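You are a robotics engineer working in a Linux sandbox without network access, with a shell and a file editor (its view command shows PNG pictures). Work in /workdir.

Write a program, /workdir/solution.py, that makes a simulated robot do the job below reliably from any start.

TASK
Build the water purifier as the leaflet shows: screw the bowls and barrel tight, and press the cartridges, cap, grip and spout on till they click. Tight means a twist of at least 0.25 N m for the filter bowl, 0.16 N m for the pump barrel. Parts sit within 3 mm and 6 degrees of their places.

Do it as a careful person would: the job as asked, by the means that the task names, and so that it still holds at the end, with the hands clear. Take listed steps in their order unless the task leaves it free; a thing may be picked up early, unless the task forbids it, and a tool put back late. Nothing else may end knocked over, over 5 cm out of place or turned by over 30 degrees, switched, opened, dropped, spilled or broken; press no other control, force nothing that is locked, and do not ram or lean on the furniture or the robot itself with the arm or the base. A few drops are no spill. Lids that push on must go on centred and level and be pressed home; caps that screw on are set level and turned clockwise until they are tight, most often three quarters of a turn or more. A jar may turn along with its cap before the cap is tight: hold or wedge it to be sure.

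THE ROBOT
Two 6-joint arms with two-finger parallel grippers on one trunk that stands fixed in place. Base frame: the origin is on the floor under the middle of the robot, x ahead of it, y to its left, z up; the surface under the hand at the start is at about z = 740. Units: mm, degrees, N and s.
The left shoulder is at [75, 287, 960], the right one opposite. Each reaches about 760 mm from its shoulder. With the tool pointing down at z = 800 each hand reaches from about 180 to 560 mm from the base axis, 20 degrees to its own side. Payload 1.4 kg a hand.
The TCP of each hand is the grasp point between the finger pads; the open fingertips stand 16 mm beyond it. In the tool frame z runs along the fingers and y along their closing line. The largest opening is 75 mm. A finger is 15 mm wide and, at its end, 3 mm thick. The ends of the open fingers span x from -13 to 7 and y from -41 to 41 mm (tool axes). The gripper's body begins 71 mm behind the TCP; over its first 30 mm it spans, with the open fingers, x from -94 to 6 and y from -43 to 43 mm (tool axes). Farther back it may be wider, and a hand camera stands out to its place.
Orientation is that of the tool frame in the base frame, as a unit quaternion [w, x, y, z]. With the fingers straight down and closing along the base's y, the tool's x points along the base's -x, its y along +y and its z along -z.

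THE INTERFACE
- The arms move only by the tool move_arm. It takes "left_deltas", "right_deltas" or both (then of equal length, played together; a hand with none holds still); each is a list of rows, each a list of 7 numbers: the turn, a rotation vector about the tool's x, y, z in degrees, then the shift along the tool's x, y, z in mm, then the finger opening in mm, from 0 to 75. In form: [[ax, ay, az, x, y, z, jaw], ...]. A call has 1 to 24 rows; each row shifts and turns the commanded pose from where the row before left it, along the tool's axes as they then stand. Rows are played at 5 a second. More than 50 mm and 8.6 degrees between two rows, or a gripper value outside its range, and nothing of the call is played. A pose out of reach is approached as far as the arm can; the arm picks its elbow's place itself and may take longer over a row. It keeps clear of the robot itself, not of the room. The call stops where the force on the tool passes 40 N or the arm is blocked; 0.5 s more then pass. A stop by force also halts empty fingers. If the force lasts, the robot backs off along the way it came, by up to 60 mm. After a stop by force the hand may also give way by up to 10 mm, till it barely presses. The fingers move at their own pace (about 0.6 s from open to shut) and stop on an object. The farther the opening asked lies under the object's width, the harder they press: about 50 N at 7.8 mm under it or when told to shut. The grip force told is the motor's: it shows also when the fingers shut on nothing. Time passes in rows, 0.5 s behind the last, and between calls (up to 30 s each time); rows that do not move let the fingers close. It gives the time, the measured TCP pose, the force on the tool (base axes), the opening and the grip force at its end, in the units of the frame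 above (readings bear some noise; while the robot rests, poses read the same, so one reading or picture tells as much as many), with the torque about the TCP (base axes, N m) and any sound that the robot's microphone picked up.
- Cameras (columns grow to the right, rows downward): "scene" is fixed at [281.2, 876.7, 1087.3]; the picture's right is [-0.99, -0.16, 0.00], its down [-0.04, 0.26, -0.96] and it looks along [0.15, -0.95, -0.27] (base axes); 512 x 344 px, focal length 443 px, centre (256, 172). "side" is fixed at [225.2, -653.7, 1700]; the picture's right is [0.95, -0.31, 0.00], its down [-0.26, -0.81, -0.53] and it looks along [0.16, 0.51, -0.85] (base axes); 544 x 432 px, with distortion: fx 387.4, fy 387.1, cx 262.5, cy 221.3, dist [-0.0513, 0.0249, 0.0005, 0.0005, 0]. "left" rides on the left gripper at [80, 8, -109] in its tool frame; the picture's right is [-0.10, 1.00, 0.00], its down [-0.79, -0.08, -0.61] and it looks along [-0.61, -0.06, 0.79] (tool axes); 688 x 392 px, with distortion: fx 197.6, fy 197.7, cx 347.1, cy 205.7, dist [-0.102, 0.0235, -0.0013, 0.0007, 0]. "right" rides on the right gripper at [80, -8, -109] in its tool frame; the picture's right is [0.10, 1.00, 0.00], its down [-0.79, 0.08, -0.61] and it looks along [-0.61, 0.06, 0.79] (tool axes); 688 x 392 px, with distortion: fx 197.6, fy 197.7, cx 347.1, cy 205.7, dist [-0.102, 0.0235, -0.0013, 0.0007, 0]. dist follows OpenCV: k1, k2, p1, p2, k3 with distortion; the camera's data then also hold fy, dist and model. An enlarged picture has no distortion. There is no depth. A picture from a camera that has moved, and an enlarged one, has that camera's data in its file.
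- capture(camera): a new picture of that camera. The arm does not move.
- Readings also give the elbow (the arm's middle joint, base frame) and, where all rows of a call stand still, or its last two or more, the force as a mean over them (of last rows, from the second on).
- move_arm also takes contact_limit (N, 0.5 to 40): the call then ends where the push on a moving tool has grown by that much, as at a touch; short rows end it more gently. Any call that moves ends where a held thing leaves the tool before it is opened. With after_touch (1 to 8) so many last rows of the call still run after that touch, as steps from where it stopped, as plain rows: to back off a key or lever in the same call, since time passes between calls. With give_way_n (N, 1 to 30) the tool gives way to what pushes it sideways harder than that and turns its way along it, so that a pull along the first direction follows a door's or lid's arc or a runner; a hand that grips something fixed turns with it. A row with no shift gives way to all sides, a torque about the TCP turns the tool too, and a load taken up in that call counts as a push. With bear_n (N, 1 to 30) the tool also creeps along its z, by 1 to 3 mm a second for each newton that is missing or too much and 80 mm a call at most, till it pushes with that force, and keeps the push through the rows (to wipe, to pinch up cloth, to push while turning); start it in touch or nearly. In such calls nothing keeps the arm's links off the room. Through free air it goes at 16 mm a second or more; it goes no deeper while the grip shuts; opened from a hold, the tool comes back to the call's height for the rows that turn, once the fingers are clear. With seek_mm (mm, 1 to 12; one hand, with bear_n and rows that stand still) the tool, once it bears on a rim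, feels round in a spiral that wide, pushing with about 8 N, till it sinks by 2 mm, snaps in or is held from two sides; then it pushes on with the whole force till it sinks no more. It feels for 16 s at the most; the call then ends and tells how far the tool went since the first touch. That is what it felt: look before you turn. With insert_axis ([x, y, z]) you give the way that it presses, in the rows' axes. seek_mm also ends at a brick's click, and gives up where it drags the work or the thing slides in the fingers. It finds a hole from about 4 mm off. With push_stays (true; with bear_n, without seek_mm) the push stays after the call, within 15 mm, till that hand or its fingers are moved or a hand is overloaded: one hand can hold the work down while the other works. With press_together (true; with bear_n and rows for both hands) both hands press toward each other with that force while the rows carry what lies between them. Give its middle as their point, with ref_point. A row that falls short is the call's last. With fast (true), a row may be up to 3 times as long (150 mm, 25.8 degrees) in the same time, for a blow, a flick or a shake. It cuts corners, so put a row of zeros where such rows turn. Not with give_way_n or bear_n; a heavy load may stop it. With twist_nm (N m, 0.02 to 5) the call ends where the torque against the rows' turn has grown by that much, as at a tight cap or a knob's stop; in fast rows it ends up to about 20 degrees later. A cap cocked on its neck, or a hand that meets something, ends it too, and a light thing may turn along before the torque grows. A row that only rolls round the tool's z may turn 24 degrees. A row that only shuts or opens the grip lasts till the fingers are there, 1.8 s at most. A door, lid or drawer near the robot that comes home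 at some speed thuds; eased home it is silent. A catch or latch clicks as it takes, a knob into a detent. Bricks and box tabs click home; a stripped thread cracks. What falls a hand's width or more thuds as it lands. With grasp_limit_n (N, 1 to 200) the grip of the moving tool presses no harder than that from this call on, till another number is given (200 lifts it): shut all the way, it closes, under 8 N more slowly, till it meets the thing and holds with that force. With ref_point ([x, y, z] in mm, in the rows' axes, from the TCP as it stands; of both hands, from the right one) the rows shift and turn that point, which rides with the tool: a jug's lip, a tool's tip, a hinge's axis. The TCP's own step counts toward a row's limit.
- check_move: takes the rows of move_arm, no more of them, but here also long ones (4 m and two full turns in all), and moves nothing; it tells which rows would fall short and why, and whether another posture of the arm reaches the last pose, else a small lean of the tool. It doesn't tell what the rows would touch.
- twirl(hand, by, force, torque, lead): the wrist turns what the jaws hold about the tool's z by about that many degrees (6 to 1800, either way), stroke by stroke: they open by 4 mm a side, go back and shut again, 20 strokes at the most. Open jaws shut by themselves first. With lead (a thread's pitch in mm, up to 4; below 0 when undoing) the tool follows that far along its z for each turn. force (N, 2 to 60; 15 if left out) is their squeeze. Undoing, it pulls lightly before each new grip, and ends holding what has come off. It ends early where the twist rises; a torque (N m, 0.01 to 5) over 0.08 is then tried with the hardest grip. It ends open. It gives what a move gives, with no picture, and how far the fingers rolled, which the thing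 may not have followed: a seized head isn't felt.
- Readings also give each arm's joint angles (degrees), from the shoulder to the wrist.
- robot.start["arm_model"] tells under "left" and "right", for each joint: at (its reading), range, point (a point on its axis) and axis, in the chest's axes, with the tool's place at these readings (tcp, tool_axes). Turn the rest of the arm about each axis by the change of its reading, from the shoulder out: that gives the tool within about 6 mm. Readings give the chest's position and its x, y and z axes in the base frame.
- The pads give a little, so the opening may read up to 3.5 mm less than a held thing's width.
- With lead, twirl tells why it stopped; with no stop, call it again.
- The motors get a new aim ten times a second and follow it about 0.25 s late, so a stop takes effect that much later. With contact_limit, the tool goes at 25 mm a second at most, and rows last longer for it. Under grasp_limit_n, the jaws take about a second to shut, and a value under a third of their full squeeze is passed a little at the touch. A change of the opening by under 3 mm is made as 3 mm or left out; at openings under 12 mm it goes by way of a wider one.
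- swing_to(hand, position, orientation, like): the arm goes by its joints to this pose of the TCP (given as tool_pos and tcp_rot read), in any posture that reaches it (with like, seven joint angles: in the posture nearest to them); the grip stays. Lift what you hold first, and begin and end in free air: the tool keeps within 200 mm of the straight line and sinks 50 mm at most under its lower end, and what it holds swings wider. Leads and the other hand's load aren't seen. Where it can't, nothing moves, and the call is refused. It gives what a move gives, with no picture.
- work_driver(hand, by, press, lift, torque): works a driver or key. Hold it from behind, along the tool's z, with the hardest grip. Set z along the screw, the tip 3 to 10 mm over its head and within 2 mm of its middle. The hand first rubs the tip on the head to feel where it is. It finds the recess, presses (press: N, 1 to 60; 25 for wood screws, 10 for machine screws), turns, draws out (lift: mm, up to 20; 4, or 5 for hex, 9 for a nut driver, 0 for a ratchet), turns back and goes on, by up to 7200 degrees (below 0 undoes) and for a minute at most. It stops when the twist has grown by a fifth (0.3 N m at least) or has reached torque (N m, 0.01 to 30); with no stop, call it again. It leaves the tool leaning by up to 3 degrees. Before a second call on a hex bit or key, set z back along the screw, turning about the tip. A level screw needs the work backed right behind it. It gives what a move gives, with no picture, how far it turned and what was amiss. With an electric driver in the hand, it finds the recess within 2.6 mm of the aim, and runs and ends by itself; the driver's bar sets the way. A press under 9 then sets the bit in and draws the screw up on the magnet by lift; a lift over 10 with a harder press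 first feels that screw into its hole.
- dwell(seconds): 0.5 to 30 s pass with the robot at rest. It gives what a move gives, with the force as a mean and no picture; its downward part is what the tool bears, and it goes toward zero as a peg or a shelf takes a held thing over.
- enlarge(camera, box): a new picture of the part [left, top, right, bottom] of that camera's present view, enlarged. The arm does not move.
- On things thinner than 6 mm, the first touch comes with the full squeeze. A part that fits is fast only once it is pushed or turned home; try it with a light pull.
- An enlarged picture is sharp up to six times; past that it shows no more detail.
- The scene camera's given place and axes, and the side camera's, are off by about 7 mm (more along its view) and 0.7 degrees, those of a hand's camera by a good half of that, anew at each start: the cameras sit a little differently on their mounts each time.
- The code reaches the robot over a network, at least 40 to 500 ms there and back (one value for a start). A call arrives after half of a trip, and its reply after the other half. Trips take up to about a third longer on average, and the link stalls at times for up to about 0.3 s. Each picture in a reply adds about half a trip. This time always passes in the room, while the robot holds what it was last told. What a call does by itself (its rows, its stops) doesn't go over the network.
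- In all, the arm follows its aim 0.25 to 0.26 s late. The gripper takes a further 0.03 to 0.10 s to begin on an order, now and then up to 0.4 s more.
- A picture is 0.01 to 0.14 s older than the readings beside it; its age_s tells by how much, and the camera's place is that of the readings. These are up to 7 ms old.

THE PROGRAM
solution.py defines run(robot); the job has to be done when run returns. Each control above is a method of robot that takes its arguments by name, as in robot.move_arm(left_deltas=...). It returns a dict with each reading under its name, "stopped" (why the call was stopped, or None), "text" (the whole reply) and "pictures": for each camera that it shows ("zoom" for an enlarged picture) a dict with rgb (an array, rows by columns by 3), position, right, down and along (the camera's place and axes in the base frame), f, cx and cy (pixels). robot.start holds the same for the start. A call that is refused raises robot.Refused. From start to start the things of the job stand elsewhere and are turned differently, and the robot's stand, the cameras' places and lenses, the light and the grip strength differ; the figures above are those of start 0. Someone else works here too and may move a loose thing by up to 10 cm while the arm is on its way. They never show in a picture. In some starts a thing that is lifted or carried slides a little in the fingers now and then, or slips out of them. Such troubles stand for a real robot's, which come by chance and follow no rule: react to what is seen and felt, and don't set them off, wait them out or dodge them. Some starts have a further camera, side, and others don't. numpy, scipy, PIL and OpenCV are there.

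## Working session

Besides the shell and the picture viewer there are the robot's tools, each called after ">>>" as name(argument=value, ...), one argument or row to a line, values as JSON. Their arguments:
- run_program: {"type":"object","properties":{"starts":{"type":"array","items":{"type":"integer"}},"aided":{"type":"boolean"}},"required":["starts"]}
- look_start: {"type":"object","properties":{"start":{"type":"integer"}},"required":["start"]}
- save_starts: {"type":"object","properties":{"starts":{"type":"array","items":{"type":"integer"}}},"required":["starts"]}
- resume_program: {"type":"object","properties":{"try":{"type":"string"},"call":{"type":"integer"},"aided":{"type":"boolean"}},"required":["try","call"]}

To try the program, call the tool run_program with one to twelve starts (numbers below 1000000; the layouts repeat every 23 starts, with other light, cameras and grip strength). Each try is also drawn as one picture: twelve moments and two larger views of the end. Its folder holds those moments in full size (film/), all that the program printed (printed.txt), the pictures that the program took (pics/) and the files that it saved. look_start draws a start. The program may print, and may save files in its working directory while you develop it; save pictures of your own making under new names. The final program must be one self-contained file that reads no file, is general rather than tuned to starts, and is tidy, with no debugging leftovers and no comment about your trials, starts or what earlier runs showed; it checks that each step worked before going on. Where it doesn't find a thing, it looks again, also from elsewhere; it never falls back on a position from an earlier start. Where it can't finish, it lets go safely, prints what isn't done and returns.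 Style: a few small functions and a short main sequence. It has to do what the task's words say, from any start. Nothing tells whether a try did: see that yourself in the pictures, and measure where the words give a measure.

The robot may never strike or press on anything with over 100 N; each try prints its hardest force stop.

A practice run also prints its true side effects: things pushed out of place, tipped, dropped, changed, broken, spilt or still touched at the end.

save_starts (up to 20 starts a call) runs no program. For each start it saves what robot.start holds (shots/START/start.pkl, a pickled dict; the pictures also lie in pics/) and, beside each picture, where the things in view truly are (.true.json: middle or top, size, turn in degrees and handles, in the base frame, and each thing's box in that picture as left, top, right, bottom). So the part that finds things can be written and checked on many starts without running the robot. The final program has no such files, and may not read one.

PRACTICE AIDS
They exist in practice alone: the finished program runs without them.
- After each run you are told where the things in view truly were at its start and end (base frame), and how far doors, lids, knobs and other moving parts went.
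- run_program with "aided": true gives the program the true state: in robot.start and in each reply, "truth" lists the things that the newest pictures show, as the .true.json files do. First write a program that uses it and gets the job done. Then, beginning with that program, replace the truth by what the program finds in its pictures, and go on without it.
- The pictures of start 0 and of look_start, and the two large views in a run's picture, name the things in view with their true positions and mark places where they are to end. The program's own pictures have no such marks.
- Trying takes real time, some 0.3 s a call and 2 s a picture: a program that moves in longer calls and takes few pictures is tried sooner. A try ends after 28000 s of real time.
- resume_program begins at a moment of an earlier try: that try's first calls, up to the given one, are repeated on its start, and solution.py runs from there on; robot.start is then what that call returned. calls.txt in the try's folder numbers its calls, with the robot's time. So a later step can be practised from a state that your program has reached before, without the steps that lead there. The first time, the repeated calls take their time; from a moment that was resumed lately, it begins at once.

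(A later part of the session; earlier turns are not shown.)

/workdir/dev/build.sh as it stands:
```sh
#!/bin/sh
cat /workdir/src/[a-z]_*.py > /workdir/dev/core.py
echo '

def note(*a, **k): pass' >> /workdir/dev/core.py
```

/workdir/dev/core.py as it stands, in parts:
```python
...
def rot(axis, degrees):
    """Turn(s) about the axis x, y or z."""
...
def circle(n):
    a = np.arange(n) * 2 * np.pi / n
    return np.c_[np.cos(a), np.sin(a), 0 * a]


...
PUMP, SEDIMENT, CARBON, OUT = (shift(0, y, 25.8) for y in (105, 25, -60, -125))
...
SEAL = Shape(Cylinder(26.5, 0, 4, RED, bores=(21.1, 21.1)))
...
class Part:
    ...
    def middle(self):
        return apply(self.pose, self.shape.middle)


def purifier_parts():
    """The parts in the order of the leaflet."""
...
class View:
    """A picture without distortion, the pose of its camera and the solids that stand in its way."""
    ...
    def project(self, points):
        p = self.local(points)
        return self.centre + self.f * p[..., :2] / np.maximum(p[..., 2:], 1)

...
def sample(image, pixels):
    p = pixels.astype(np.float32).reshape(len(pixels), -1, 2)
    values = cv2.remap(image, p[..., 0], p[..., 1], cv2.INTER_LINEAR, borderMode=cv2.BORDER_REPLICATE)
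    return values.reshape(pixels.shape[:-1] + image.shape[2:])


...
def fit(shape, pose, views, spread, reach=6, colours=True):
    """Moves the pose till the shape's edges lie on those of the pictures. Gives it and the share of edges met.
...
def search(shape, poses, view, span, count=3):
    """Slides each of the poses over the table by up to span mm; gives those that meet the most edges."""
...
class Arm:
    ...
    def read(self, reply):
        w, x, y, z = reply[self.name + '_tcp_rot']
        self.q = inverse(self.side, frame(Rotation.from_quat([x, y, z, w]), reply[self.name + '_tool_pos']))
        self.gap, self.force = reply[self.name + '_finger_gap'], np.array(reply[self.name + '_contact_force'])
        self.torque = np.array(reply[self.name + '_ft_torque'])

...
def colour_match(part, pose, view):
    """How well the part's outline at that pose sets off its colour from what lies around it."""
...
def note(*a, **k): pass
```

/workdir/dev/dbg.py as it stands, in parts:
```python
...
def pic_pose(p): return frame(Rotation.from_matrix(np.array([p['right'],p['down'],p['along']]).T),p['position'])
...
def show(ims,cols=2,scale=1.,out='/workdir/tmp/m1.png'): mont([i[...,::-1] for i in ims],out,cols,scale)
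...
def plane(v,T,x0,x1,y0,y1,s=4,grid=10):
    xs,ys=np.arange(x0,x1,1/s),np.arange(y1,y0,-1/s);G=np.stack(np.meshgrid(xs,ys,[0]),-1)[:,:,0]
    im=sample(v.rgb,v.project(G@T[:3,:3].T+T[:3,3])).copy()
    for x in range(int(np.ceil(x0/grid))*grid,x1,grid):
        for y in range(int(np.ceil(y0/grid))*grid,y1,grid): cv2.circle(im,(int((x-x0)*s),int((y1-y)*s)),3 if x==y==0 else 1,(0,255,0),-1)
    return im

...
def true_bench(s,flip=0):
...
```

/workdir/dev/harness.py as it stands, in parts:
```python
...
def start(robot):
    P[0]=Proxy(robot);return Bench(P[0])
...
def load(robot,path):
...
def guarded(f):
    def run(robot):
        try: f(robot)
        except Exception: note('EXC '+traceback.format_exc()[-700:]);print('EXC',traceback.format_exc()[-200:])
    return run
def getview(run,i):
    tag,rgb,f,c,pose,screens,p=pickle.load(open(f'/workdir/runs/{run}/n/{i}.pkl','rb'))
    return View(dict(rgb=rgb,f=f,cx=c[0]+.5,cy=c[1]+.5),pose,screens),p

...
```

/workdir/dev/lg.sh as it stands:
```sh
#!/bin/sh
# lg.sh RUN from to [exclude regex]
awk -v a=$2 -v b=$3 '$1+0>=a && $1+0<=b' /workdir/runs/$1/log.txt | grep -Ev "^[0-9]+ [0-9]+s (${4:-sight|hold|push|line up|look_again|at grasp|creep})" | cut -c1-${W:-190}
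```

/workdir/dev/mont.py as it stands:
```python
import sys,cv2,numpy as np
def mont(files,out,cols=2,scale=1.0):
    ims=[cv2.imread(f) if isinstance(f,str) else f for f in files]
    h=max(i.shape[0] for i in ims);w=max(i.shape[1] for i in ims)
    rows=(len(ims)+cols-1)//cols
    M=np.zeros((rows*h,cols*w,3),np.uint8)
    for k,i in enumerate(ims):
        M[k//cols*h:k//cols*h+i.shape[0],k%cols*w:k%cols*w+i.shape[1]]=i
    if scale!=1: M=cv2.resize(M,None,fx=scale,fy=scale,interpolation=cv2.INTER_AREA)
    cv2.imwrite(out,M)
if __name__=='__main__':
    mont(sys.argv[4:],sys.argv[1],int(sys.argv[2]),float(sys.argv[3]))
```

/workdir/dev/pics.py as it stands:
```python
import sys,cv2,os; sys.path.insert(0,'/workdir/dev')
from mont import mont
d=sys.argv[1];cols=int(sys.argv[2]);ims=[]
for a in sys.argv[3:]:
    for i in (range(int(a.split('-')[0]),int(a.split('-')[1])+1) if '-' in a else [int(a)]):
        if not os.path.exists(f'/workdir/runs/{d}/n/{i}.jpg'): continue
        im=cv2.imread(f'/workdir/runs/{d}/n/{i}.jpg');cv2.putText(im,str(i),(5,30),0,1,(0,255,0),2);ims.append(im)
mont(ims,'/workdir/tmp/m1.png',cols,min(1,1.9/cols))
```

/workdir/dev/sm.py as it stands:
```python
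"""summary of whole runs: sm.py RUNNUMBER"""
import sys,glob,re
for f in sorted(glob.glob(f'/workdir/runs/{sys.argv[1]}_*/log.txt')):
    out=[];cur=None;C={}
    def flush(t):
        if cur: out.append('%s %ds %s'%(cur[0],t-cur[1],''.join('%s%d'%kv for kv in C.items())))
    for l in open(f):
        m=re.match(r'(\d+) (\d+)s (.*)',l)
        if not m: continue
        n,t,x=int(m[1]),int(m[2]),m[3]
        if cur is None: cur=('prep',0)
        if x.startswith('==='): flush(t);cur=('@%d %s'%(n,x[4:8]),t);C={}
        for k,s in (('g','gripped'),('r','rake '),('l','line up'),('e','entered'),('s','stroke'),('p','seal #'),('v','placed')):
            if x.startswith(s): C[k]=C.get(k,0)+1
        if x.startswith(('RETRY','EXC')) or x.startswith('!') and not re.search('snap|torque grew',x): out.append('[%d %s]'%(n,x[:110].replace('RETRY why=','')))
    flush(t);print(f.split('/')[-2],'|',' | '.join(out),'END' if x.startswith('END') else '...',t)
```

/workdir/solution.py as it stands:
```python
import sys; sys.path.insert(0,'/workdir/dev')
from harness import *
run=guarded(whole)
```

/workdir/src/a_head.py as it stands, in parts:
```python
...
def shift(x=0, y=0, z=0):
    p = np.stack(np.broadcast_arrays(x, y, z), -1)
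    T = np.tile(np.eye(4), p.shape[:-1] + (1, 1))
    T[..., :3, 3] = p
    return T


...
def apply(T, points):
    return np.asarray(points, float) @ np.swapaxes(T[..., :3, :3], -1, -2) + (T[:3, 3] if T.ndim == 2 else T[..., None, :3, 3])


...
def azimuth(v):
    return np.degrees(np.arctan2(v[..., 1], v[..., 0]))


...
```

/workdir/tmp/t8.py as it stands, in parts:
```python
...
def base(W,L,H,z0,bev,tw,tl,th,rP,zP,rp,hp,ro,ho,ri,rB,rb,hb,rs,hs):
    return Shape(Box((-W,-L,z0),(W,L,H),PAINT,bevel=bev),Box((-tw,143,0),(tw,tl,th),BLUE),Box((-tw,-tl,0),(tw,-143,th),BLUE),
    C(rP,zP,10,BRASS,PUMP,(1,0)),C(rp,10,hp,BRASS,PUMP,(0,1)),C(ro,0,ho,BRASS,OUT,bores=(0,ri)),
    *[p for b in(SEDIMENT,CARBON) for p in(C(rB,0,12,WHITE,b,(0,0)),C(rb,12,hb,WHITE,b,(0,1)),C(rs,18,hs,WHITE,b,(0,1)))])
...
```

```bash
cd /workdir; cat > dev/final.py <<'E'
"""writes the self-contained solution.py (note() statements stripped)"""
import ast,glob
src=''.join(open(f).read() for f in sorted(glob.glob('/workdir/src/[a-z]_*.py')))
drop=set()
for n in ast.walk(ast.parse(src)):
    if isinstance(n,ast.Expr) and isinstance(n.value,ast.Call) and getattr(n.value.func,'id','')=='note': drop|=set(range(n.lineno,n.end_lineno+1))
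out='\n'.join(l.rstrip() for i,l in enumerate(src.split('\n'),1) if i not in drop).rstrip()+'\n'
compile(out,'solution.py','exec');assert 'note' not in out
open('/workdir/solution.py','w').write(out);print(len(out.split('\n')),'lines')
E
cat > dev/devsol.sh <<'E'
#!/bin/sh
sh /workdir/dev/build.sh
printf "import sys; sys.path.insert(0,'/workdir/dev')\nfrom harness import *\nrun=guarded(whole)\n" > /workdir/solution.py
E
python3 dev/sm.py 042 | cut -c1-1500; W=200 sh dev/lg.sh 042_start2 135 160 'push|at grasp'
```

```text
042_start0 | prep 153s  | @86 seal 121s g1l12p3 | @156 seal 65s g1l7p2 | @203 sedi 104s g2l3e1v1 | @266 carb 94s g2l3e1v1 | @328 bowl 285s g2l4e2s10v1 | @481 bowl 242s g1l4e2s8v1 | @594 barr 271s g2l2e1s11v1 | @721 pist 43s g1l2e1v1 | @758 cap  74s g1l9e2v1 | @816 grip 58s g1l5e1v1 | @860 spou 137s g3l6e1v4 END 1647
042_start2 | prep 237s r1 | [157 the seal is not on its boss] | [243 not to be found: seal] | [330 not to be found: seal] | [417 not to be found: seal] | [504 not to be found: seal] | [591 not to be found: seal] | [677 not to be found: seal] | [763 not to be found: seal] | @92 seal 1674s g1l9p3 END 1911
042_start7 | prep 169s  | @95 seal 97s g1l8p2 | @139 seal 135s g1l16p4 | @236 sedi 165s g2l4e1v1 | [419 the carbon cartridge could not be got hold of] | @339 carb 290s g2l2e1v1 | [533 ! stopped=stopped in row 8 (right hand): the held thing left the tool; the commanded pose is now the measured ] | [533 the bowl slipped out of the fingers] | [613 not to be found: bowl] | [693 not to be found: bowl] | [773 not to be found: bowl] | [853 not to be found: bowl] | [933 not to be found: bowl] | [1013 not to be found: bowl] | [1093 not to be found: bowl] | @485 bowl 1385s g2l3e1 END 2241
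042_start8 | prep 252s r5 | @124 seal 116s g1l9p3 | @187 seal 76s g1l13p2 | @245 sedi 89s g2l5e1v1 | @304 carb 85s g2l3e1v1 | @361 bowl 298s g2l8e3s10v1 | @528 bowl 256s g2l5e2s8v1 | @655 barr 294s g2l3e1s12v1 | @798 pist 39s g1l2e1v1 | @831 cap  83s g1l12e2v1 | @897 grip 54s g1l4e1v1 | @940 spou 143s g3l3e1v4 END 1785
135 322s sight #18 met=0.60 off=[-0.0 -0.1 0.2 -1.0 2.2 0.7]
135 322s seal #19 met=0.87 at=[0.3 0.3 11.0] tilt=13.92 az=-152.63
138 330s sight #20 met=0.72 off=[0.3 -0.1 0.1 1.5 -1.1 -0.7]
138 330s line up off=[-0.8 0.4 -0.0 -2.7 0.0 4.1]
140 334s sight #21 met=0.62 off=[0.1 0.0 0.0 -0.3 0.1 0.2]
140 334s line up off=[0.0 -0.2 0.1 0.6 0.8 0.2]
157 360s sight #22 met=0.76 off=[-0.1 0.1 0.3 -0.7 2.7 0.9]
157 360s seal #23 met=0.35 at=[-0.1 1.7 6.0] tilt=2.41 az=-45.71
157 360s RETRY why=the seal is not on its boss
```

```bash
cd /workdir; python3 dev/pics.py 042_start2 2 19 21 22 23; W=200 sh dev/lg.sh 042_start2 140 157 'at grasp' | head -30;  W=170 sh dev/lg.sh 042_start7 339 425 'push|sight|hold' | head -50
```

```text
140 334s sight #21 met=0.62 off=[0.1 0.0 0.0 -0.3 0.1 0.2]
140 334s line up off=[0.0 -0.2 0.1 0.6 0.8 0.2]
141 336s push F=0 left=18.30 at=[0.2 -0.1 -0.0 1.1 0.0] read=[-0.2 0.5 0.7]
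142 337s push F=2.91 left=15.86 at=[0.1 0.3 0.1 -0.3 -0.8] read=[2.9 2.0 3.8]
143 339s push F=3.00 left=15.39 at=[0.1 0.3 0.1 -0.6 -0.7] read=[0.8 0.0 3.7]
144 340s push F=6.25 left=12.37 at=[0.1 -0.1 0.1 0.4 -0.7] read=[3.5 0.8 5.6]
145 341s push F=5.42 left=11.62 at=[0.1 -0.0 0.2 0.3 -0.4] read=[-1.0 -0.4 5.5]
146 343s push F=8.23 left=6.14 at=[0.1 0.4 0.4 0.4 -0.8] read=[-6.8 -1.6 7.7]
147 344s push F=3.45 left=6.45 at=[1.1 0.4 0.3 0.3 -0.0] read=[2.7 0.4 6.7]
148 346s push F=7.45 left=6.60 at=[0.9 0.4 0.4 0.4 -0.0] read=[0.7 0.6 8.0]
149 348s push F=11.45 left=4.03 at=[1.1 0.3 0.2 0.7 -0.5] read=[-5.7 -2.2 11.2]
150 349s push F=11.33 left=3.98 at=[1.1 0.1 0.3 1.1 0.9] read=[-2.8 -1.0 12.0]
151 351s push F=15.26 left=0.56 at=[1.1 0.9 -0.3 0.2 0.7] read=[2.2 0.4 15.3]
152 352s push F=13.78 left=0.47 at=[1.5 0.8 -0.2 0.5 1.0] read=[-1.6 -1.1 14.1]
153 354s push F=17.63 left=0.19 at=[1.5 1.3 -0.5 0.5 0.5] read=[2.8 0.3 19.3]
154 355s push F=20.00 left=-1.32 at=[1.4 1.8 -0.6 -1.7 0.8] read=[2.7 1.0 21.7]
157 360s sight #22 met=0.76 off=[-0.1 0.1 0.3 -0.7 2.7 0.9]
157 360s seal #23 met=0.35 at=[-0.1 1.7 6.0] tilt=2.41 az=-45.71
157 360s RETRY why=the seal is not on its boss
339 566s placed #75 met=0.62 off=[0.6 -0.1 79.5 0.1 0.6 -0.1]
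339 566s   true n=sediment cartridge c=[511.0, -5.0, 824.0] yaw=-1.00 tilt=1 z=[784.0, 865.0]
339 566s checkpoint done2 
339 566s === carbon cartridge 
339 566s grasp part=carbon cartridge cost=19.82 arm=right hold=0 askew=0 gap=46.50 tilt=-115.00
341 576s look_again #76 score=0.50 off=[0.0 0.1 -0.2 0.5 -2.3 1.4]
344 579s look_again #77 score=0.06 off=[0.1 0.1 -0.0 0.3 0.1 -0.1]
347 584s grasp part=carbon cartridge cost=19.51 arm=right hold=0 askew=0 gap=46.50 tilt=-115.00
349 593s look_again #78 score=0.58 off=[0.1 0.1 -0.4 0.0 0.5 -1.3]
352 596s look_again #79 score=0.13 off=[0.0 0.0 0.2 -0.8 1.2 0.3]
355 600s grasp part=carbon cartridge cost=19.54 arm=right hold=0 askew=0 gap=46.50 tilt=-115.00
357 611s look_again #80 score=0.58 off=[0.1 0.2 -0.7 -0.1 0.7 -0.9]
360 614s look_again #81 score=0.10 off=[0.1 0.1 0.0 0.5 0.0 0.2]
363 618s grasp part=carbon cartridge cost=19.57 arm=right hold=0 askew=0 gap=46.50 tilt=-115.00
365 628s look_again #82 score=0.60 off=[0.1 0.2 -0.6 0.3 0.6 0.2]
368 631s look_again #83 score=0.16 off=[0.1 0.1 0.2 0.0 -0.1 -0.6]
371 635s grasp part=carbon cartridge cost=19.49 arm=right hold=0 askew=0 gap=46.50 tilt=-115.00
373 645s look_again #84 score=0.59 off=[0.1 0.1 -0.7 0.4 0.9 -1.3]
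376 648s look_again #85 score=0.10 off=[0.1 0.1 0.4 -0.8 1.5 0.4]
379 652s grasp part=carbon cartridge cost=19.55 arm=right hold=0 askew=0 gap=46.50 tilt=-115.00
381 662s look_again #86 score=0.55 off=[0.0 0.1 -0.3 -0.3 0.9 -1.1]
384 665s look_again #87 score=0.11 off=[0.1 0.1 0.3 -0.4 0.8 0.1]
387 670s grasp part=carbon cartridge cost=19.52 arm=right hold=0 askew=0 gap=46.50 tilt=-115.00
389 680s look_again #88 score=0.63 off=[0.0 0.1 -0.6 0.0 0.6 -0.4]
392 683s look_again #89 score=0.15 off=[0.1 0.1 0.4 -0.9 1.5 -0.3]
395 688s grasp part=carbon cartridge cost=19.53 arm=right hold=0 askew=0 gap=46.50 tilt=-115.00
397 698s look_again #90 score=0.59 off=[0.0 0.0 -0.4 -0.0 1.0 -1.2]
400 701s look_again #91 score=0.15 off=[0.1 0.1 0.4 -1.0 1.4 0.3]
403 705s grasp part=carbon cartridge cost=19.54 arm=right hold=0 askew=0 gap=46.50 tilt=-115.00
405 715s look_again #92 score=0.61 off=[0.1 0.1 -0.7 0.4 0.9 -0.2]
408 718s look_again #93 score=0.12 off=[0.1 0.1 0.1 -0.1 0.4 -0.4]
411 723s grasp part=carbon cartridge cost=19.51 arm=right hold=0 askew=0 gap=46.50 tilt=-115.00
413 734s look_again #94 score=0.65 off=[0.0 0.1 -0.6 0.2 0.7 -0.4]
416 736s look_again #95 score=0.13 off=[0.1 0.2 0.0 0.2 -0.1 -0.1]
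419 741s RETRY why=the carbon cartridge could not be got hold of
419 741s grasp part=carbon cartridge cost=19.51 arm=right hold=0 askew=0 gap=46.50 tilt=-115.00
421 751s look_again #96 score=0.62 off=[0.1 0.1 -0.9 -0.1 0.8 -0.2]
424 754s look_again #97 score=0.15 off=[0.1 0.1 0.3 -0.3 0.5 -0.4]
```

View /workdir/tmp/m1.png

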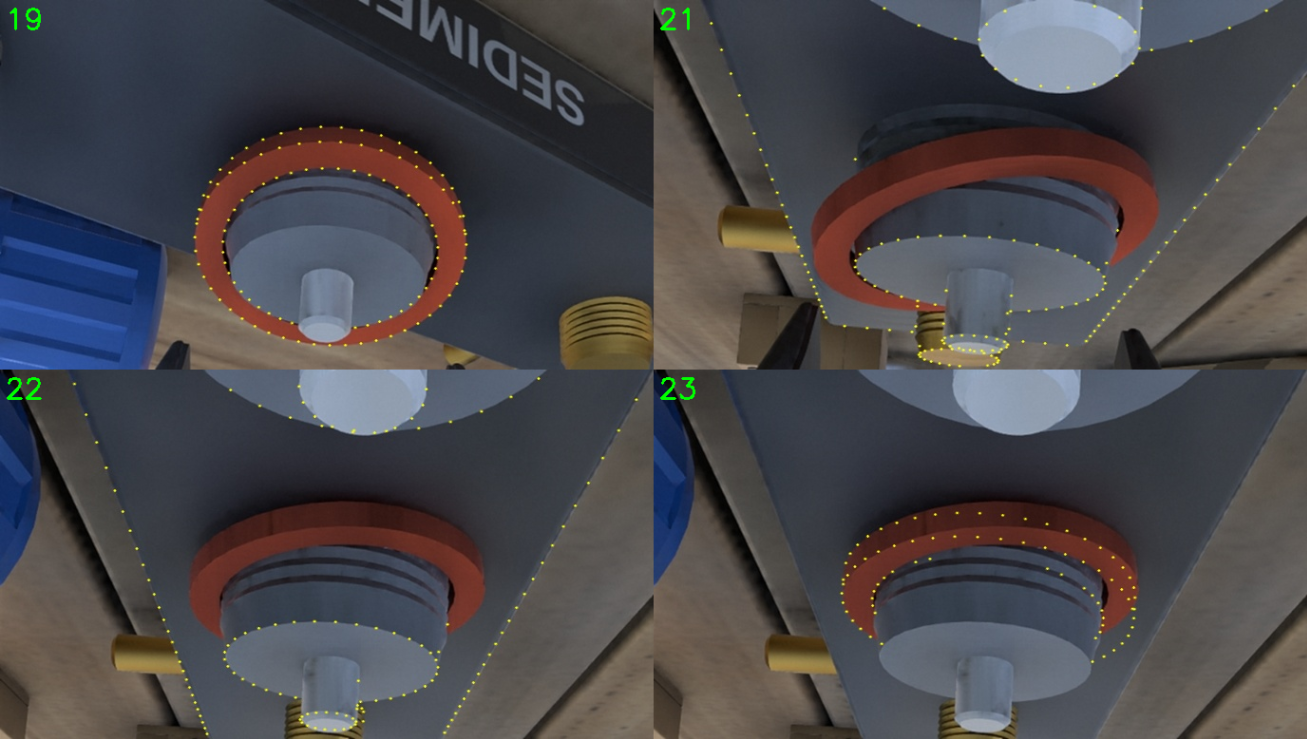

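```bash
cd /workdir; python3 dev/pics.py 042_start7 2 76 77 78 79; grep -h "look_again" runs/042_*/log.txt | awk '{print $5}' | sed 's/score=//' | sort -n | tr '\n' ' '; W=200 sh dev/lg.sh 042_start7 485 535 'at grasp' | tail -22
```

```text
0.02 0.02 0.06 0.10 0.10 0.11 0.12 0.13 0.13 0.15 0.15 0.15 0.16 0.21 0.24 0.33 0.37 0.37 0.37 0.39 0.44 0.44 0.45 0.46 0.47 0.47 0.47 0.48 0.48 0.49 0.49 0.49 0.50 0.51 0.52 0.52 0.53 0.53 0.54 0.54 0.55 0.55 0.56 0.57 0.58 0.58 0.59 0.59 0.59 0.59 0.59 0.59 0.60 0.60 0.60 0.61 0.62 0.62 0.63 0.64 0.64 0.65 0.65 0.65 0.65 0.65 0.65 0.65 0.66 0.66 0.66 0.67 0.68 0.69 0.71 0.72 0.72 0.72 0.73 0.73 0.74 0.74 0.74 0.75 0.75 0.75 0.76 0.80 0.80 0.81 0.84 0.86 0.86 0.87 0.87 0.88 0.88 0.88 0.88 0.90 0.91 0.91 0.92 0.92 0.92 0.92 0.93 0.93 0.93 0.93 0.94 0.94 0.94 0.94 0.95 517 921s hold #119 met=0.53 off=[-0.5 0.6 0.3 4.2 1.0 2.3]
520 928s hold #120 met=0.54 off=[0.1 0.2 -0.0 0.2 -0.1 -0.3]
520 928s sight #121 met=0.70 off=[0.3 -0.1 -0.2 2.1 -1.1 1.0]
520 928s line up off=[-1.3 0.9 -0.4 -2.0 -1.4 -2.0]
522 931s hold #122 met=0.51 off=[0.0 0.2 -0.0 -0.1 -0.1 -0.3]
522 931s sight #123 met=0.62 off=[0.1 0.0 -0.0 0.2 -0.4 0.1]
522 931s line up off=[0.1 -0.2 0.3 -0.3 1.5 -1.0]
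523 933s push F=0 left=14.78 at=[-0.1 0.1 0.2 -0.6 -0.4] read=[3.9 2.4 -0.8]
524 934s push F=0.00 left=8.91 at=[-0.2 0.2 0.1 -1.4 -0.3] read=[0.0 -1.0 -1.0]
525 935s push F=0.00 left=4.50 at=[-0.1 0.1 0.1 -1.0 -0.7] read=[2.3 2.0 -1.0]
526 936s push F=0.00 left=0.46 at=[0.1 -0.1 0.1 0.0 -0.5] read=[3.5 1.1 -0.5]
527 937s push F=0.00 left=-1.66 at=[0.1 -0.2 0.1 0.6 -0.0] read=[2.7 1.8 0.4]
529 938s hold #124 met=0.53 off=[-0.0 0.5 0.0 0.1 -0.1 -0.5]
529 938s sight #125 met=0.57 off=[-0.1 0.1 -0.0 -0.3 0.1 0.1]
529 938s entered off=[0.1 -0.0 0.1 0.8 -0.2 76.5] mouth=94
529 938s   true n=filter bowl c=[510.0, -7.0, 872.0] yaw=-23.00 tilt=1 z=[818.0, 927.0]
529 938s   true n=filter bowl c=[658.0, -157.0, 767.0] yaw=80.00 tilt=90 z=[740.0, 794.0]
532 943s hold #126 met=0.48 off=[0.0 0.6 -0.0 0.5 -0.2 -0.5]
532 943s sight #127 met=0.47 off=[-0.3 0.3 0.5 0.1 -0.4 -4.9]
532 943s line up off=[0.7 -0.7 -0.8 1.5 1.7 23.1]
533 947s ! stopped=stopped in row 8 (right hand): the held thing left the tool; the commanded pose is now the measured one sound=['stopped in row 8 (right hand): the held thing left the tool; the comm
533 947s RETRY why=the bowl slipped out of the fingers
```

View /workdir/tmp/m1.png

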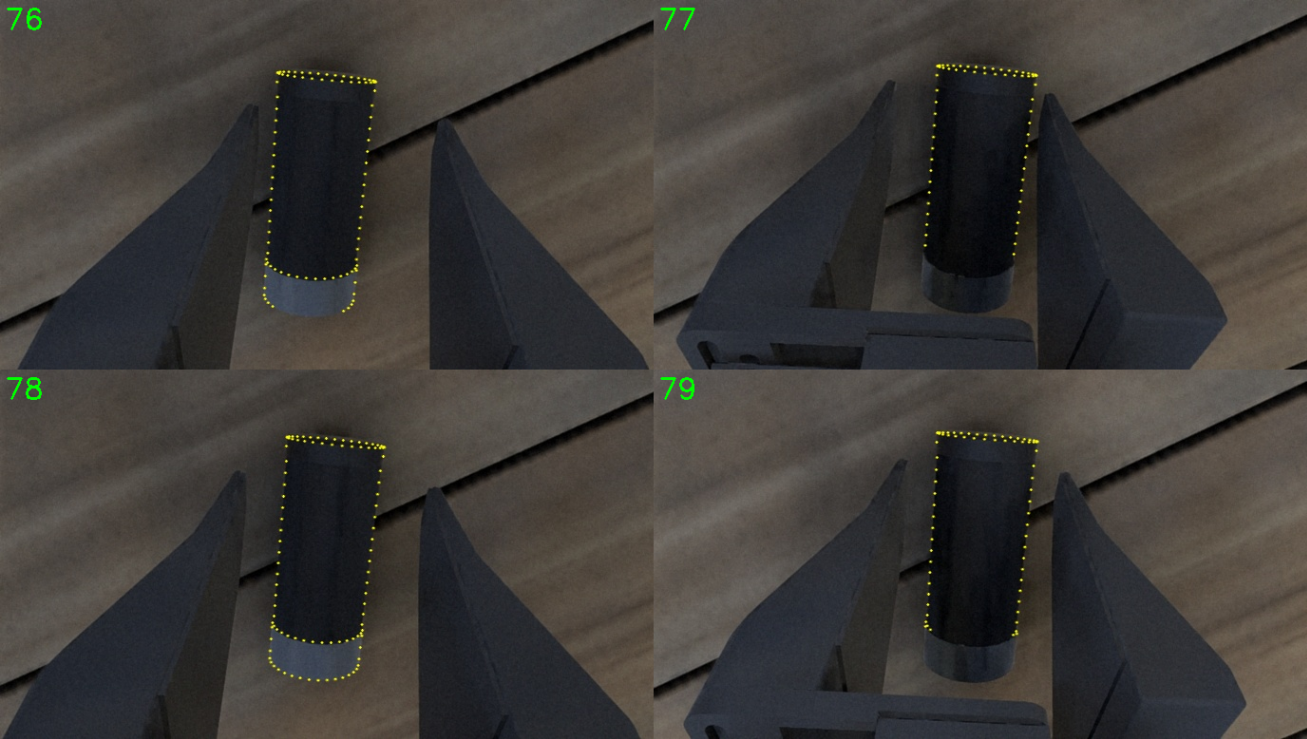

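```bash
cd /workdir; cat > dev/t2.py <<'E'
from harness import *
import glob,re
parts={p.name:p for p in purifier_parts()}
def raw(part,pose,view):
    (low, high, cue, contrast), length, radius = part.mark, 2 * part.shape.middle[2], part.shape.pieces[0].radius
    around = radius * rot('z', azimuth(apply(inv(pose), view.pose[:3, 3])) + np.arange(-50, 51, 2))[:, :3, 0]
    values = []
    for levels in (np.linspace(low, high, 12), length - np.linspace(low, high, 12)):
        pixels = view.project(apply(pose, around + levels[:, None, None] * Z))
        across = np.log(sample(view.image, pixels).mean((0, 2)))
        values.append(across.mean() if cue == 'light' else .2 * np.log(abs(np.diff(across, 2)).mean()))
    return (values[0]-values[1])/contrast
R=collections.defaultdict(list)
for f in sorted(glob.glob('/workdir/runs/04[012]_*/log.txt')):
    run=f.split('/')[-2];k=0;name=None
    for l in open(f):
        if m:=re.search('grasp part=(.*) cost',l): name=m[1];k=0
        if ' rake ' in l: name=None
        if (m:=re.search(r'look_again #(\d+) score=(\S+)',l)) and name:
            v,pose=getview(run,m[1]);p=parts[name]
            met=fit(p.shape,pose,[v],[.01]*6,2)[1]
            R[name,k,'up' if abs(pose[2,2])>.9 else 'ly'].append('%s/%.2f/%.2f'%('%.1f'%raw(p,pose,v) if p.mark else '',met,colour_match(p,pose,v)));k+=1
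for k in sorted(R): print(k,' '.join(R[k][:9]))
E
cd dev; python3 t2.py
```

```text
('barrel', 0, 'ly') 0.9/0.82/0.51 1.4/0.80/0.63 1.0/0.80/0.82 1.3/0.68/0.77 1.5/0.76/0.85 1.6/0.80/0.73
('barrel', 0, 'up') 1.2/0.83/0.47 1.1/0.82/0.16 1.1/0.79/0.53
('barrel', 1, 'ly') 0.9/0.82/0.54 1.5/0.79/0.55 1.2/0.78/0.74 1.4/0.74/0.66 1.4/0.80/0.86 1.7/0.79/0.70
('barrel', 1, 'up') 0.9/0.77/0.51 1.0/0.74/0.47
('bowl', 0, 'ly') 1.9/0.75/0.98 1.8/0.90/0.97 1.4/0.65/0.86 1.8/0.89/0.98 1.3/0.89/0.99 1.6/0.90/0.98
('bowl', 0, 'up') 1.2/0.83/0.97 0.9/0.82/0.97 1.5/0.88/0.98
('bowl', 1, 'ly') 1.6/0.75/0.98 1.6/0.91/0.97 1.3/0.48/0.76 2.0/0.91/0.95 1.1/0.81/0.99 1.5/0.90/0.97
('bowl', 1, 'up') 1.2/0.73/0.95 1.1/0.79/0.95 1.2/0.84/0.97
('cap', 0, 'up') /0.88/0.93 /0.03/0.00 /0.83/0.62 /0.93/0.77 /0.83/0.75
('cap', 1, 'up') /0.86/0.74 /0.83/0.46 /0.87/0.62 /0.82/0.60
('carbon cartridge', 0, 'ly') 1.1/0.80/0.84 1.3/0.75/0.99 1.1/0.65/0.78 1.1/0.70/0.84 1.1/0.69/0.84 1.1/0.72/0.84 1.1/0.70/0.84 1.1/0.66/0.83 1.1/0.74/0.84
('carbon cartridge', 1, 'ly') 0.9/0.75/0.66 1.4/0.76/0.98 0.0/0.79/0.69 0.2/0.79/0.80 0.2/0.76/0.76 0.2/0.84/0.78 0.2/0.79/0.78 0.2/0.78/0.77 0.2/0.80/0.77
('grip', 0, 'up') /0.71/0.99 /0.62/0.99 /0.67/0.99 /0.60/0.99
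('grip', 1, 'up') /0.59/0.99 /0.52/0.99 /0.62/0.98 /0.54/0.98
('piston', 0, 'up') /0.83/0.87 /0.76/1.00 /0.84/0.99 /0.74/0.89
('piston', 1, 'up') /0.84/0.88 /0.71/1.00 /0.75/1.00 /0.70/0.90
('seal', 0, 'up') /0.94/1.00 /0.94/1.00 /0.93/1.00 /0.91/1.00 /0.92/1.00 /0.95/1.00 /0.94/1.00
('seal', 1, 'up') /0.92/1.00 /0.93/1.00 /0.93/1.00 /0.90/1.00 /0.91/1.00 /0.93/1.00 /0.93/1.00
('sediment cartridge', 0, 'ly') 0.3/0.10/0.06 1.3/0.81/0.64 1.1/0.76/0.76 1.0/0.76/0.94
('sediment cartridge', 0, 'up') 1.3/0.73/0.90 1.0/0.65/0.74 1.1/0.67/0.74 1.2/0.78/0.58
('sediment cartridge', 1, 'ly') 1.2/0.71/0.67 0.7/0.64/0.79 1.2/0.71/0.90
('sediment cartridge', 1, 'up') 1.2/0.58/0.80 0.1/0.30/0.41 1.1/0.54/0.72 1.2/0.74/0.59
('spout', 0, 'ly') /0.69/1.00 /0.63/1.00 /0.63/1.00 /0.65/1.00 /0.67/1.00 /0.06/0.00 /0.05/0.00 /0.06/0.00 /0.08/0.00
('spout', 1, 'ly') /0.72/1.00 /0.71/1.00 /0.61/1.00 /0.70/1.00 /0.71/1.00 /0.51/1.00 /0.74/1.00 /0.36/0.52 /0.71/1.00
```

```bash
cd /workdir; python3 dev/pics.py 042_start7 2 124-127; W=200 sh dev/lg.sh 042_start7 485 520 'push|sight|look_again' | tail -22; grep -E "^(52[9]|53[0-4]) " runs/042_start7/calls.txt | cut -c1-200; grep -h "line up" runs/042_start0/log.txt | awk '$1>328 && $1<594' | cut -c1-80
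```

```text
485 856s placed #112 met=0.80 off=[0.2 -0.3 -5.0 0.6 0.3 0.3]
485 856s   true n=carbon cartridge c=[510.0, -91.0, 825.0] yaw=-178.00 tilt=1 z=[785.0, 865.0]
485 856s checkpoint done3 
485 856s === bowl 
485 856s grasp part=bowl cost=13.91 arm=left hold=0 askew=0 gap=61.00 tilt=-45.00
492 875s at grasp off=[-0.1 -0.8 -0.1 -4.2 2.5 -3.6] stopped=None
493 876s gripped gap=53.40 width=54
495 878s hold #115 met=0.76 off=[0.2 0.6 0.1 -0.1 -0.1 2.3]
498 887s hold #116 met=0.93 off=[0.0 -3.5 0.0 -3.0 -0.3 -3.3]
504 894s set down off=[0.1 -0.5 0.0 1.3 -0.5 -0.3]
506 898s grasp part=bowl cost=6.45 arm=right hold=0 askew=0 gap=68 tilt=35.00
514 917s at grasp off=[-0.1 0.2 0.1 0.0 1.3 -0.2] stopped=None
515 918s gripped gap=52.90 width=54
517 921s hold #119 met=0.53 off=[-0.5 0.6 0.3 4.2 1.0 2.3]
520 928s hold #120 met=0.54 off=[0.1 0.2 -0.0 0.2 -0.1 -0.3]
520 928s line up off=[-1.3 0.9 -0.4 -2.0 -1.4 -2.0]
529 938.6 s enlarge
530 940.9 s move_arm
531 943.4 s move_arm
532 943.6 s enlarge
533 946.7 s move_arm
534 951.6 s move_arm
362 600s line up off=[-0.1 0.3 -0.4 -2.7 0.6 -3.7]
364 603s line up off=[0.5 -0.1 0.3 -0.2 0.3 -0.4]
378 618s line up off=[0.1 -0.2 -0.6 -0.9 -0.8 -1.5]
380 620s line up off=[-0.2 0.5 -0.3 0.6 -0.2 1.9]
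496 858s line up off=[-0.5 -0.6 -0.0 -0.6 1.2 0.3]
498 861s line up off=[0.2 -0.2 0.0 -0.2 -0.1 -0.0]
511 875s line up off=[-0.3 -0.0 -0.4 0.5 -0.1 2.6]
513 878s line up off=[-0.5 -0.1 -0.4 0.2 -1.1 -0.1]
```

View /workdir/tmp/m1.png

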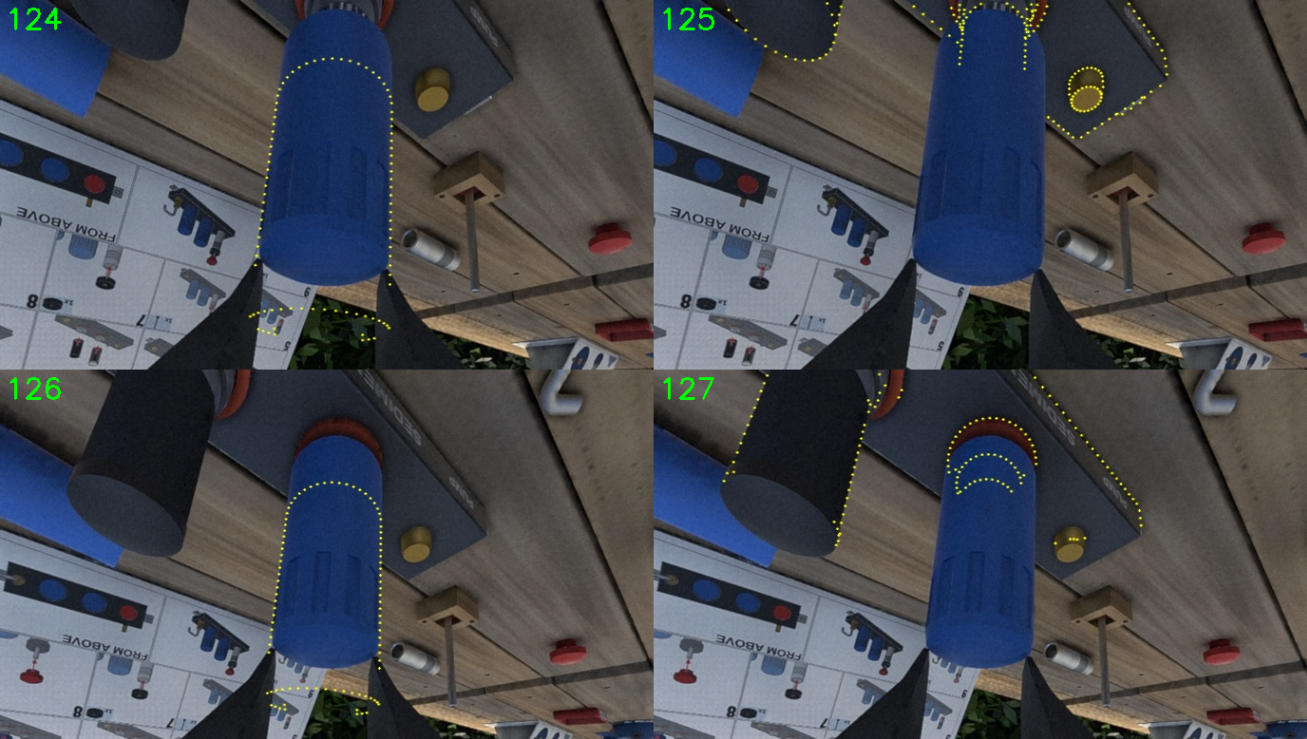

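```bash
cd /workdir; python3 dev/pics.py 042_start7 2 117-120; grep -h " hold #" runs/042_*/log.txt | sed 's/.*met=//; s/ .*//' | sort -n | uniq -c | awk '{printf "%s:%s ",$2,$1}'
```

```text
0.17:1 0.18:1 0.37:1 0.48:3 0.49:1 0.51:3 0.53:2 0.54:2 0.55:2 0.56:3 0.57:1 0.58:2 0.59:2 0.61:1 0.62:1 0.63:5 0.64:2 0.65:2 0.66:4 0.67:2 0.68:8 0.69:3 0.70:4 0.71:3 0.72:2 0.73:4 0.74:11 0.75:6 0.76:8 0.77:5 0.78:6 0.79:4 0.80:5 0.81:3 0.82:5 0.83:7 0.84:4 0.85:10 0.86:7 0.87:13 0.88:11 0.89:16 0.90:16 0.91:5 0.92:4 0.93:3 0.94:1 0.95:2 0.96:1 
```

View /workdir/tmp/m1.png

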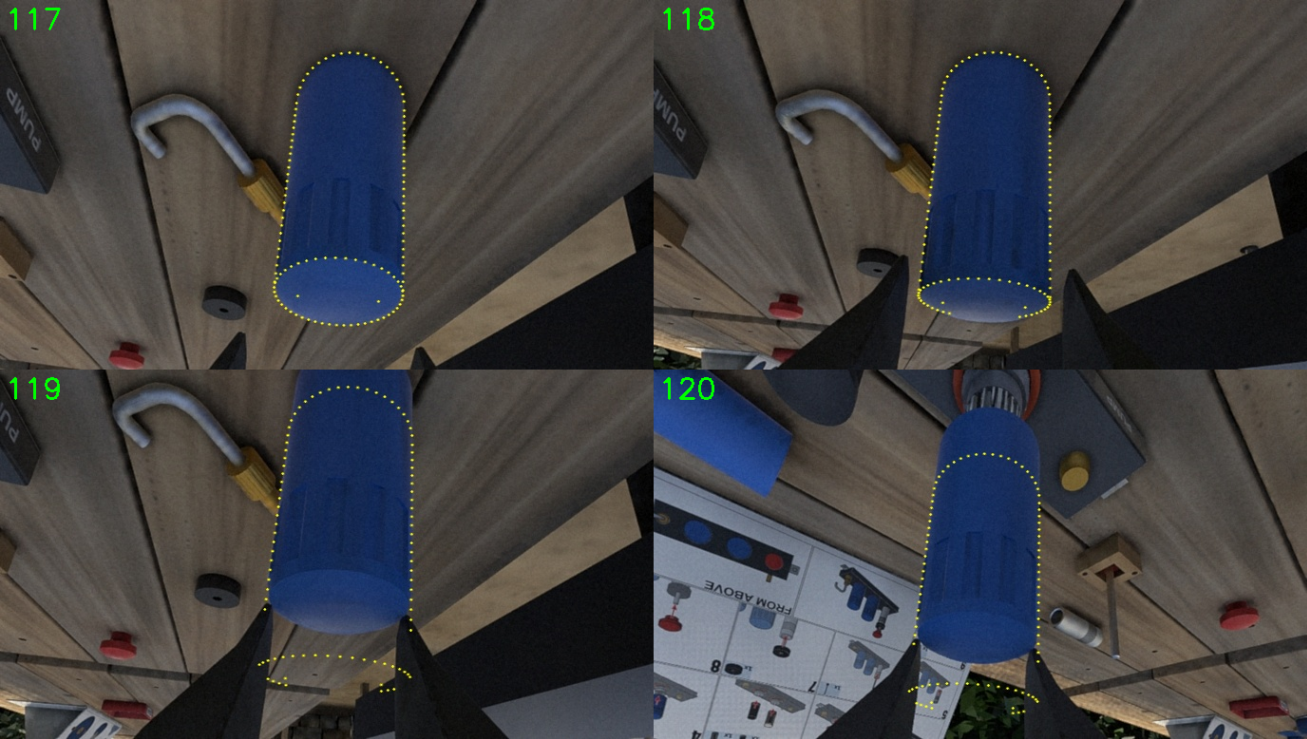

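```bash
cd /workdir; cat > dev/t2.py <<'E'
from harness import *
import glob,re
def old(view,boss):
    guesses = [boss @ shift(z=z) @ rot('z', a) @ rot('x', 14 * (a < 360)) for z in (0, 5, 10, 15) for a in range(0, 361, 90)]
    return max((fit(SEAL, guess, [view], [8, 8, 1, 2, 2, 5], 10) for guess in guesses), key=lambda f: f[1])
def new(view,boss):
    guesses = [boss @ shift(z=z) @ rot('z', a) @ rot('x', 14 * (a < 360)) for z in (0, 5, 10, 15) for a in range(0, 361, 90)]
    pose=max((fit(SEAL, guess, [view], [8, 8, 1, 2, 2, 5], 10) for guess in guesses), key=lambda f: f[1])[0]
    guesses=[shift(*(boss-pose)[:2,3],z)@pose for z in (-4,-2,0,2,4)]
    return max((fit(SEAL, guess, [view], [8, 8, 1, 2, 2, 5], 10) for guess in guesses), key=lambda f: f[1])
def new2(view,boss):
    guesses = [boss @ shift(z=z) @ rot('z', a) @ rot('x', t) for z in range(0,16,3) for t in (0,7,14) for a in range(0, 360, 60 if t else 360) if z>=t/2.5]
    return max((fit(SEAL, guess, [view], [8, 8, 1, 2, 2, 5], 10) for guess in guesses), key=lambda f: f[1])
for f in sorted(glob.glob('/workdir/runs/04[012]_*/log.txt')):
    run=f.split('/')[-2]
    for l in open(f):
        if (m:=re.search(r' seal #(\d+)',l)):
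            v,pose=getview(run,m[1]);boss=min((SEDIMENT,CARBON),key=lambda b:norm((b-pose)[:2,3]));out=[]
            for g in (old,new,new2):
                t=time.time();p,met=g(v,boss);out.append('%.2f h=%4.1f r=%.1f (%.1fs)'%(met,apply(inv(boss)@p,24*circle(12))[:,2].max(),norm((p-boss)[:2,3]),time.time()-t))
            print(run,m[1],' | '.join(out))
E
cd dev; python3 t2.py; python3 - <<'E'
import json,glob
for s in range(15):
    seen={}
    for f in glob.glob(f'/workdir/shots/{s}/pics/*.true.json'):
        d=json.load(open(f)); d=d if isinstance(d,list) else d.get('things',d)
        for t in d: seen[(t['name'],tuple(t['centre']))]=t
    pis=[t for t in seen.values() if 'piston' in t['name']][0]['centre']
    import numpy as np
    b=np.array(pis[:2])+[75,-70]
    print(s,pis[:2],sorted((int(np.linalg.norm(np.array(t['centre'][:2])-b)),t['name'][-6:]) for t in seen.values())[:2],end='; ')
E
```

```text
042_start0 17 0.94 h=15.3 r=0.4 (0.2s) | 0.94 h=15.3 r=0.4 (0.3s) | 0.96 h=15.3 r=0.4 (0.7s)
042_start0 23 0.90 h=14.1 r=0.6 (0.2s) | 0.90 h=14.2 r=0.5 (0.3s) | 0.90 h=14.1 r=0.6 (0.7s)
042_start0 27 0.91 h=-0.1 r=0.6 (0.2s) | 0.91 h=-0.1 r=0.6 (0.3s) | 0.91 h=-0.1 r=0.6 (0.7s)
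042_start0 38 0.96 h=16.8 r=0.8 (0.2s) | 0.96 h=16.8 r=0.8 (0.3s) | 0.96 h=16.8 r=0.8 (0.7s)
042_start0 44 0.90 h=-0.1 r=0.6 (0.2s) | 0.90 h=-0.1 r=0.6 (0.3s) | 0.89 h=-0.1 r=0.6 (0.7s)
042_start2 14 0.92 h=16.4 r=1.6 (0.2s) | 0.92 h=16.4 r=1.6 (0.3s) | 0.92 h=16.4 r=1.5 (0.7s)
042_start2 19 0.87 h=14.8 r=0.9 (0.2s) | 0.87 h=14.8 r=0.9 (0.3s) | 0.88 h=14.8 r=0.9 (0.8s)
042_start2 23 0.35 h= 5.0 r=1.7 (0.2s) | 0.87 h= 4.4 r=0.2 (0.3s) | 0.88 h= 4.4 r=0.2 (0.8s)
042_start7 15 0.95 h=17.5 r=0.8 (0.2s) | 0.95 h=17.5 r=0.8 (0.3s) | 0.95 h=17.5 r=0.8 (0.7s)
042_start7 20 0.89 h=-0.2 r=1.0 (0.2s) | 0.89 h=-0.2 r=1.0 (0.3s) | 0.89 h=-0.2 r=1.0 (0.7s)
042_start7 39 0.91 h=15.9 r=0.6 (0.2s) | 0.91 h=15.9 r=0.6 (0.3s) | 0.92 h=15.9 r=0.6 (0.8s)
042_start7 46 0.88 h=14.8 r=1.0 (0.3s) | 0.88 h=14.8 r=1.0 (0.3s) | 0.88 h=14.8 r=1.0 (0.8s)
042_start7 50 0.84 h=16.6 r=1.6 (0.3s) | 0.84 h=16.6 r=1.6 (0.3s) | 0.85 h=16.6 r=1.6 (0.8s)
042_start7 54 0.90 h= 1.5 r=1.6 (0.3s) | 0.90 h= 1.4 r=1.6 (0.3s) | 0.90 h= 1.4 r=1.6 (0.8s)
042_start8 14 0.96 h=14.4 r=0.2 (0.3s) | 0.96 h=14.4 r=0.2 (0.3s) | 0.96 h=14.4 r=0.2 (0.8s)
042_start8 18 0.95 h=14.3 r=0.5 (0.3s) | 0.95 h=14.3 r=0.5 (0.3s) | 0.95 h=14.3 r=0.5 (0.8s)
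042_start8 25 0.90 h= 0.7 r=0.9 (0.2s) | 0.90 h= 0.7 r=0.9 (0.3s) | 0.90 h= 0.7 r=0.9 (0.7s)
042_start8 52 0.93 h=17.7 r=1.1 (0.3s) | 0.93 h=17.7 r=1.1 (0.3s) | 0.93 h=17.7 r=1.1 (0.8s)
042_start8 56 0.92 h= 1.0 r=0.7 (0.2s) | 0.92 h= 0.9 r=0.7 (0.3s) | 0.92 h= 1.0 r=0.6 (0.8s)
0 [560.0, 210.0] [(102, 'piston'), (114, 'tridge')]; 1 [560.0, 310.0] [(102, 'piston'), (114, 'barrel')]; 2 [610.0, 210.0] [(81, 'p grip'), (102, 'piston')]; 3 [560.0, 410.0] [(84, 'barrel'), (90, 'p grip')]; 4 [560.0, 310.0] [(65, 'p grip'), (102, 'piston')]; 5 [560.0, 160.0] [(102, 'piston'), (111, ' spout')]; 6 [560.0, 310.0] [(80, 'r bowl'), (102, 'piston')]; 7 [560.0, 210.0] [(102, 'piston'), (152, 'r bowl')]; 8 [560.0, 210.0] [(72, 'p grip'), (102, 'piston')]; 9 [560.0, 210.0] [(102, 'piston'), (231, ' spout')]; 10 [560.0, 110.0] [(67, 'barrel'), (102, 'piston')]; 11 [560.0, 110.0] [(102, 'barrel'), (102, 'piston')]; 12 [560.0, 110.0] [(102, 'piston'), (199, 'p grip')]; 13 [560.0, 110.0] [(102, 'piston'), (103, 'p grip')]; 14 [560.0, 210.0] [(102, 'piston'), (125, ' spout')]; 
```

View /workdir/start0/pics/000_side.png

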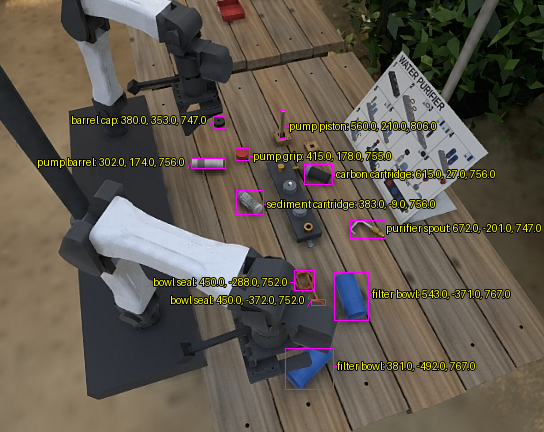

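```bash
cd /workdir/dev; cat > t2.py <<'E'
from harness import *
import json,glob
ims=[]
for s in range(15):
    d=pickle.load(open(f'/workdir/shots/{s}/start.pkl','rb'))
    if 'side' not in d['pictures']: continue
    p=d['pictures']['side'];B=true_bench(s);base=-B.arms[0].stand
    K=np.array([[p['f'],0,p['cx']],[0,p['fy'],p['cy']],[0,0,1]]);rgb=cv2.undistort(p['rgb'],K,np.array(p['dist']))
    v=View(dict(rgb=rgb,f=p['f'],cx=p['cx'],cy=p['cy']),shift(*-base)@pic_pose(p),None)
    im=plane(v,np.eye(4),-100,400,-300,400,.6,100);cv2.putText(im,'%d %s'%(s,base[:2]),(2,14),0,.5,(255,255,0));ims.append(im)
print(len(ims));show(ims[:10],5)
E
python3 t2.py
```

```text
15
```

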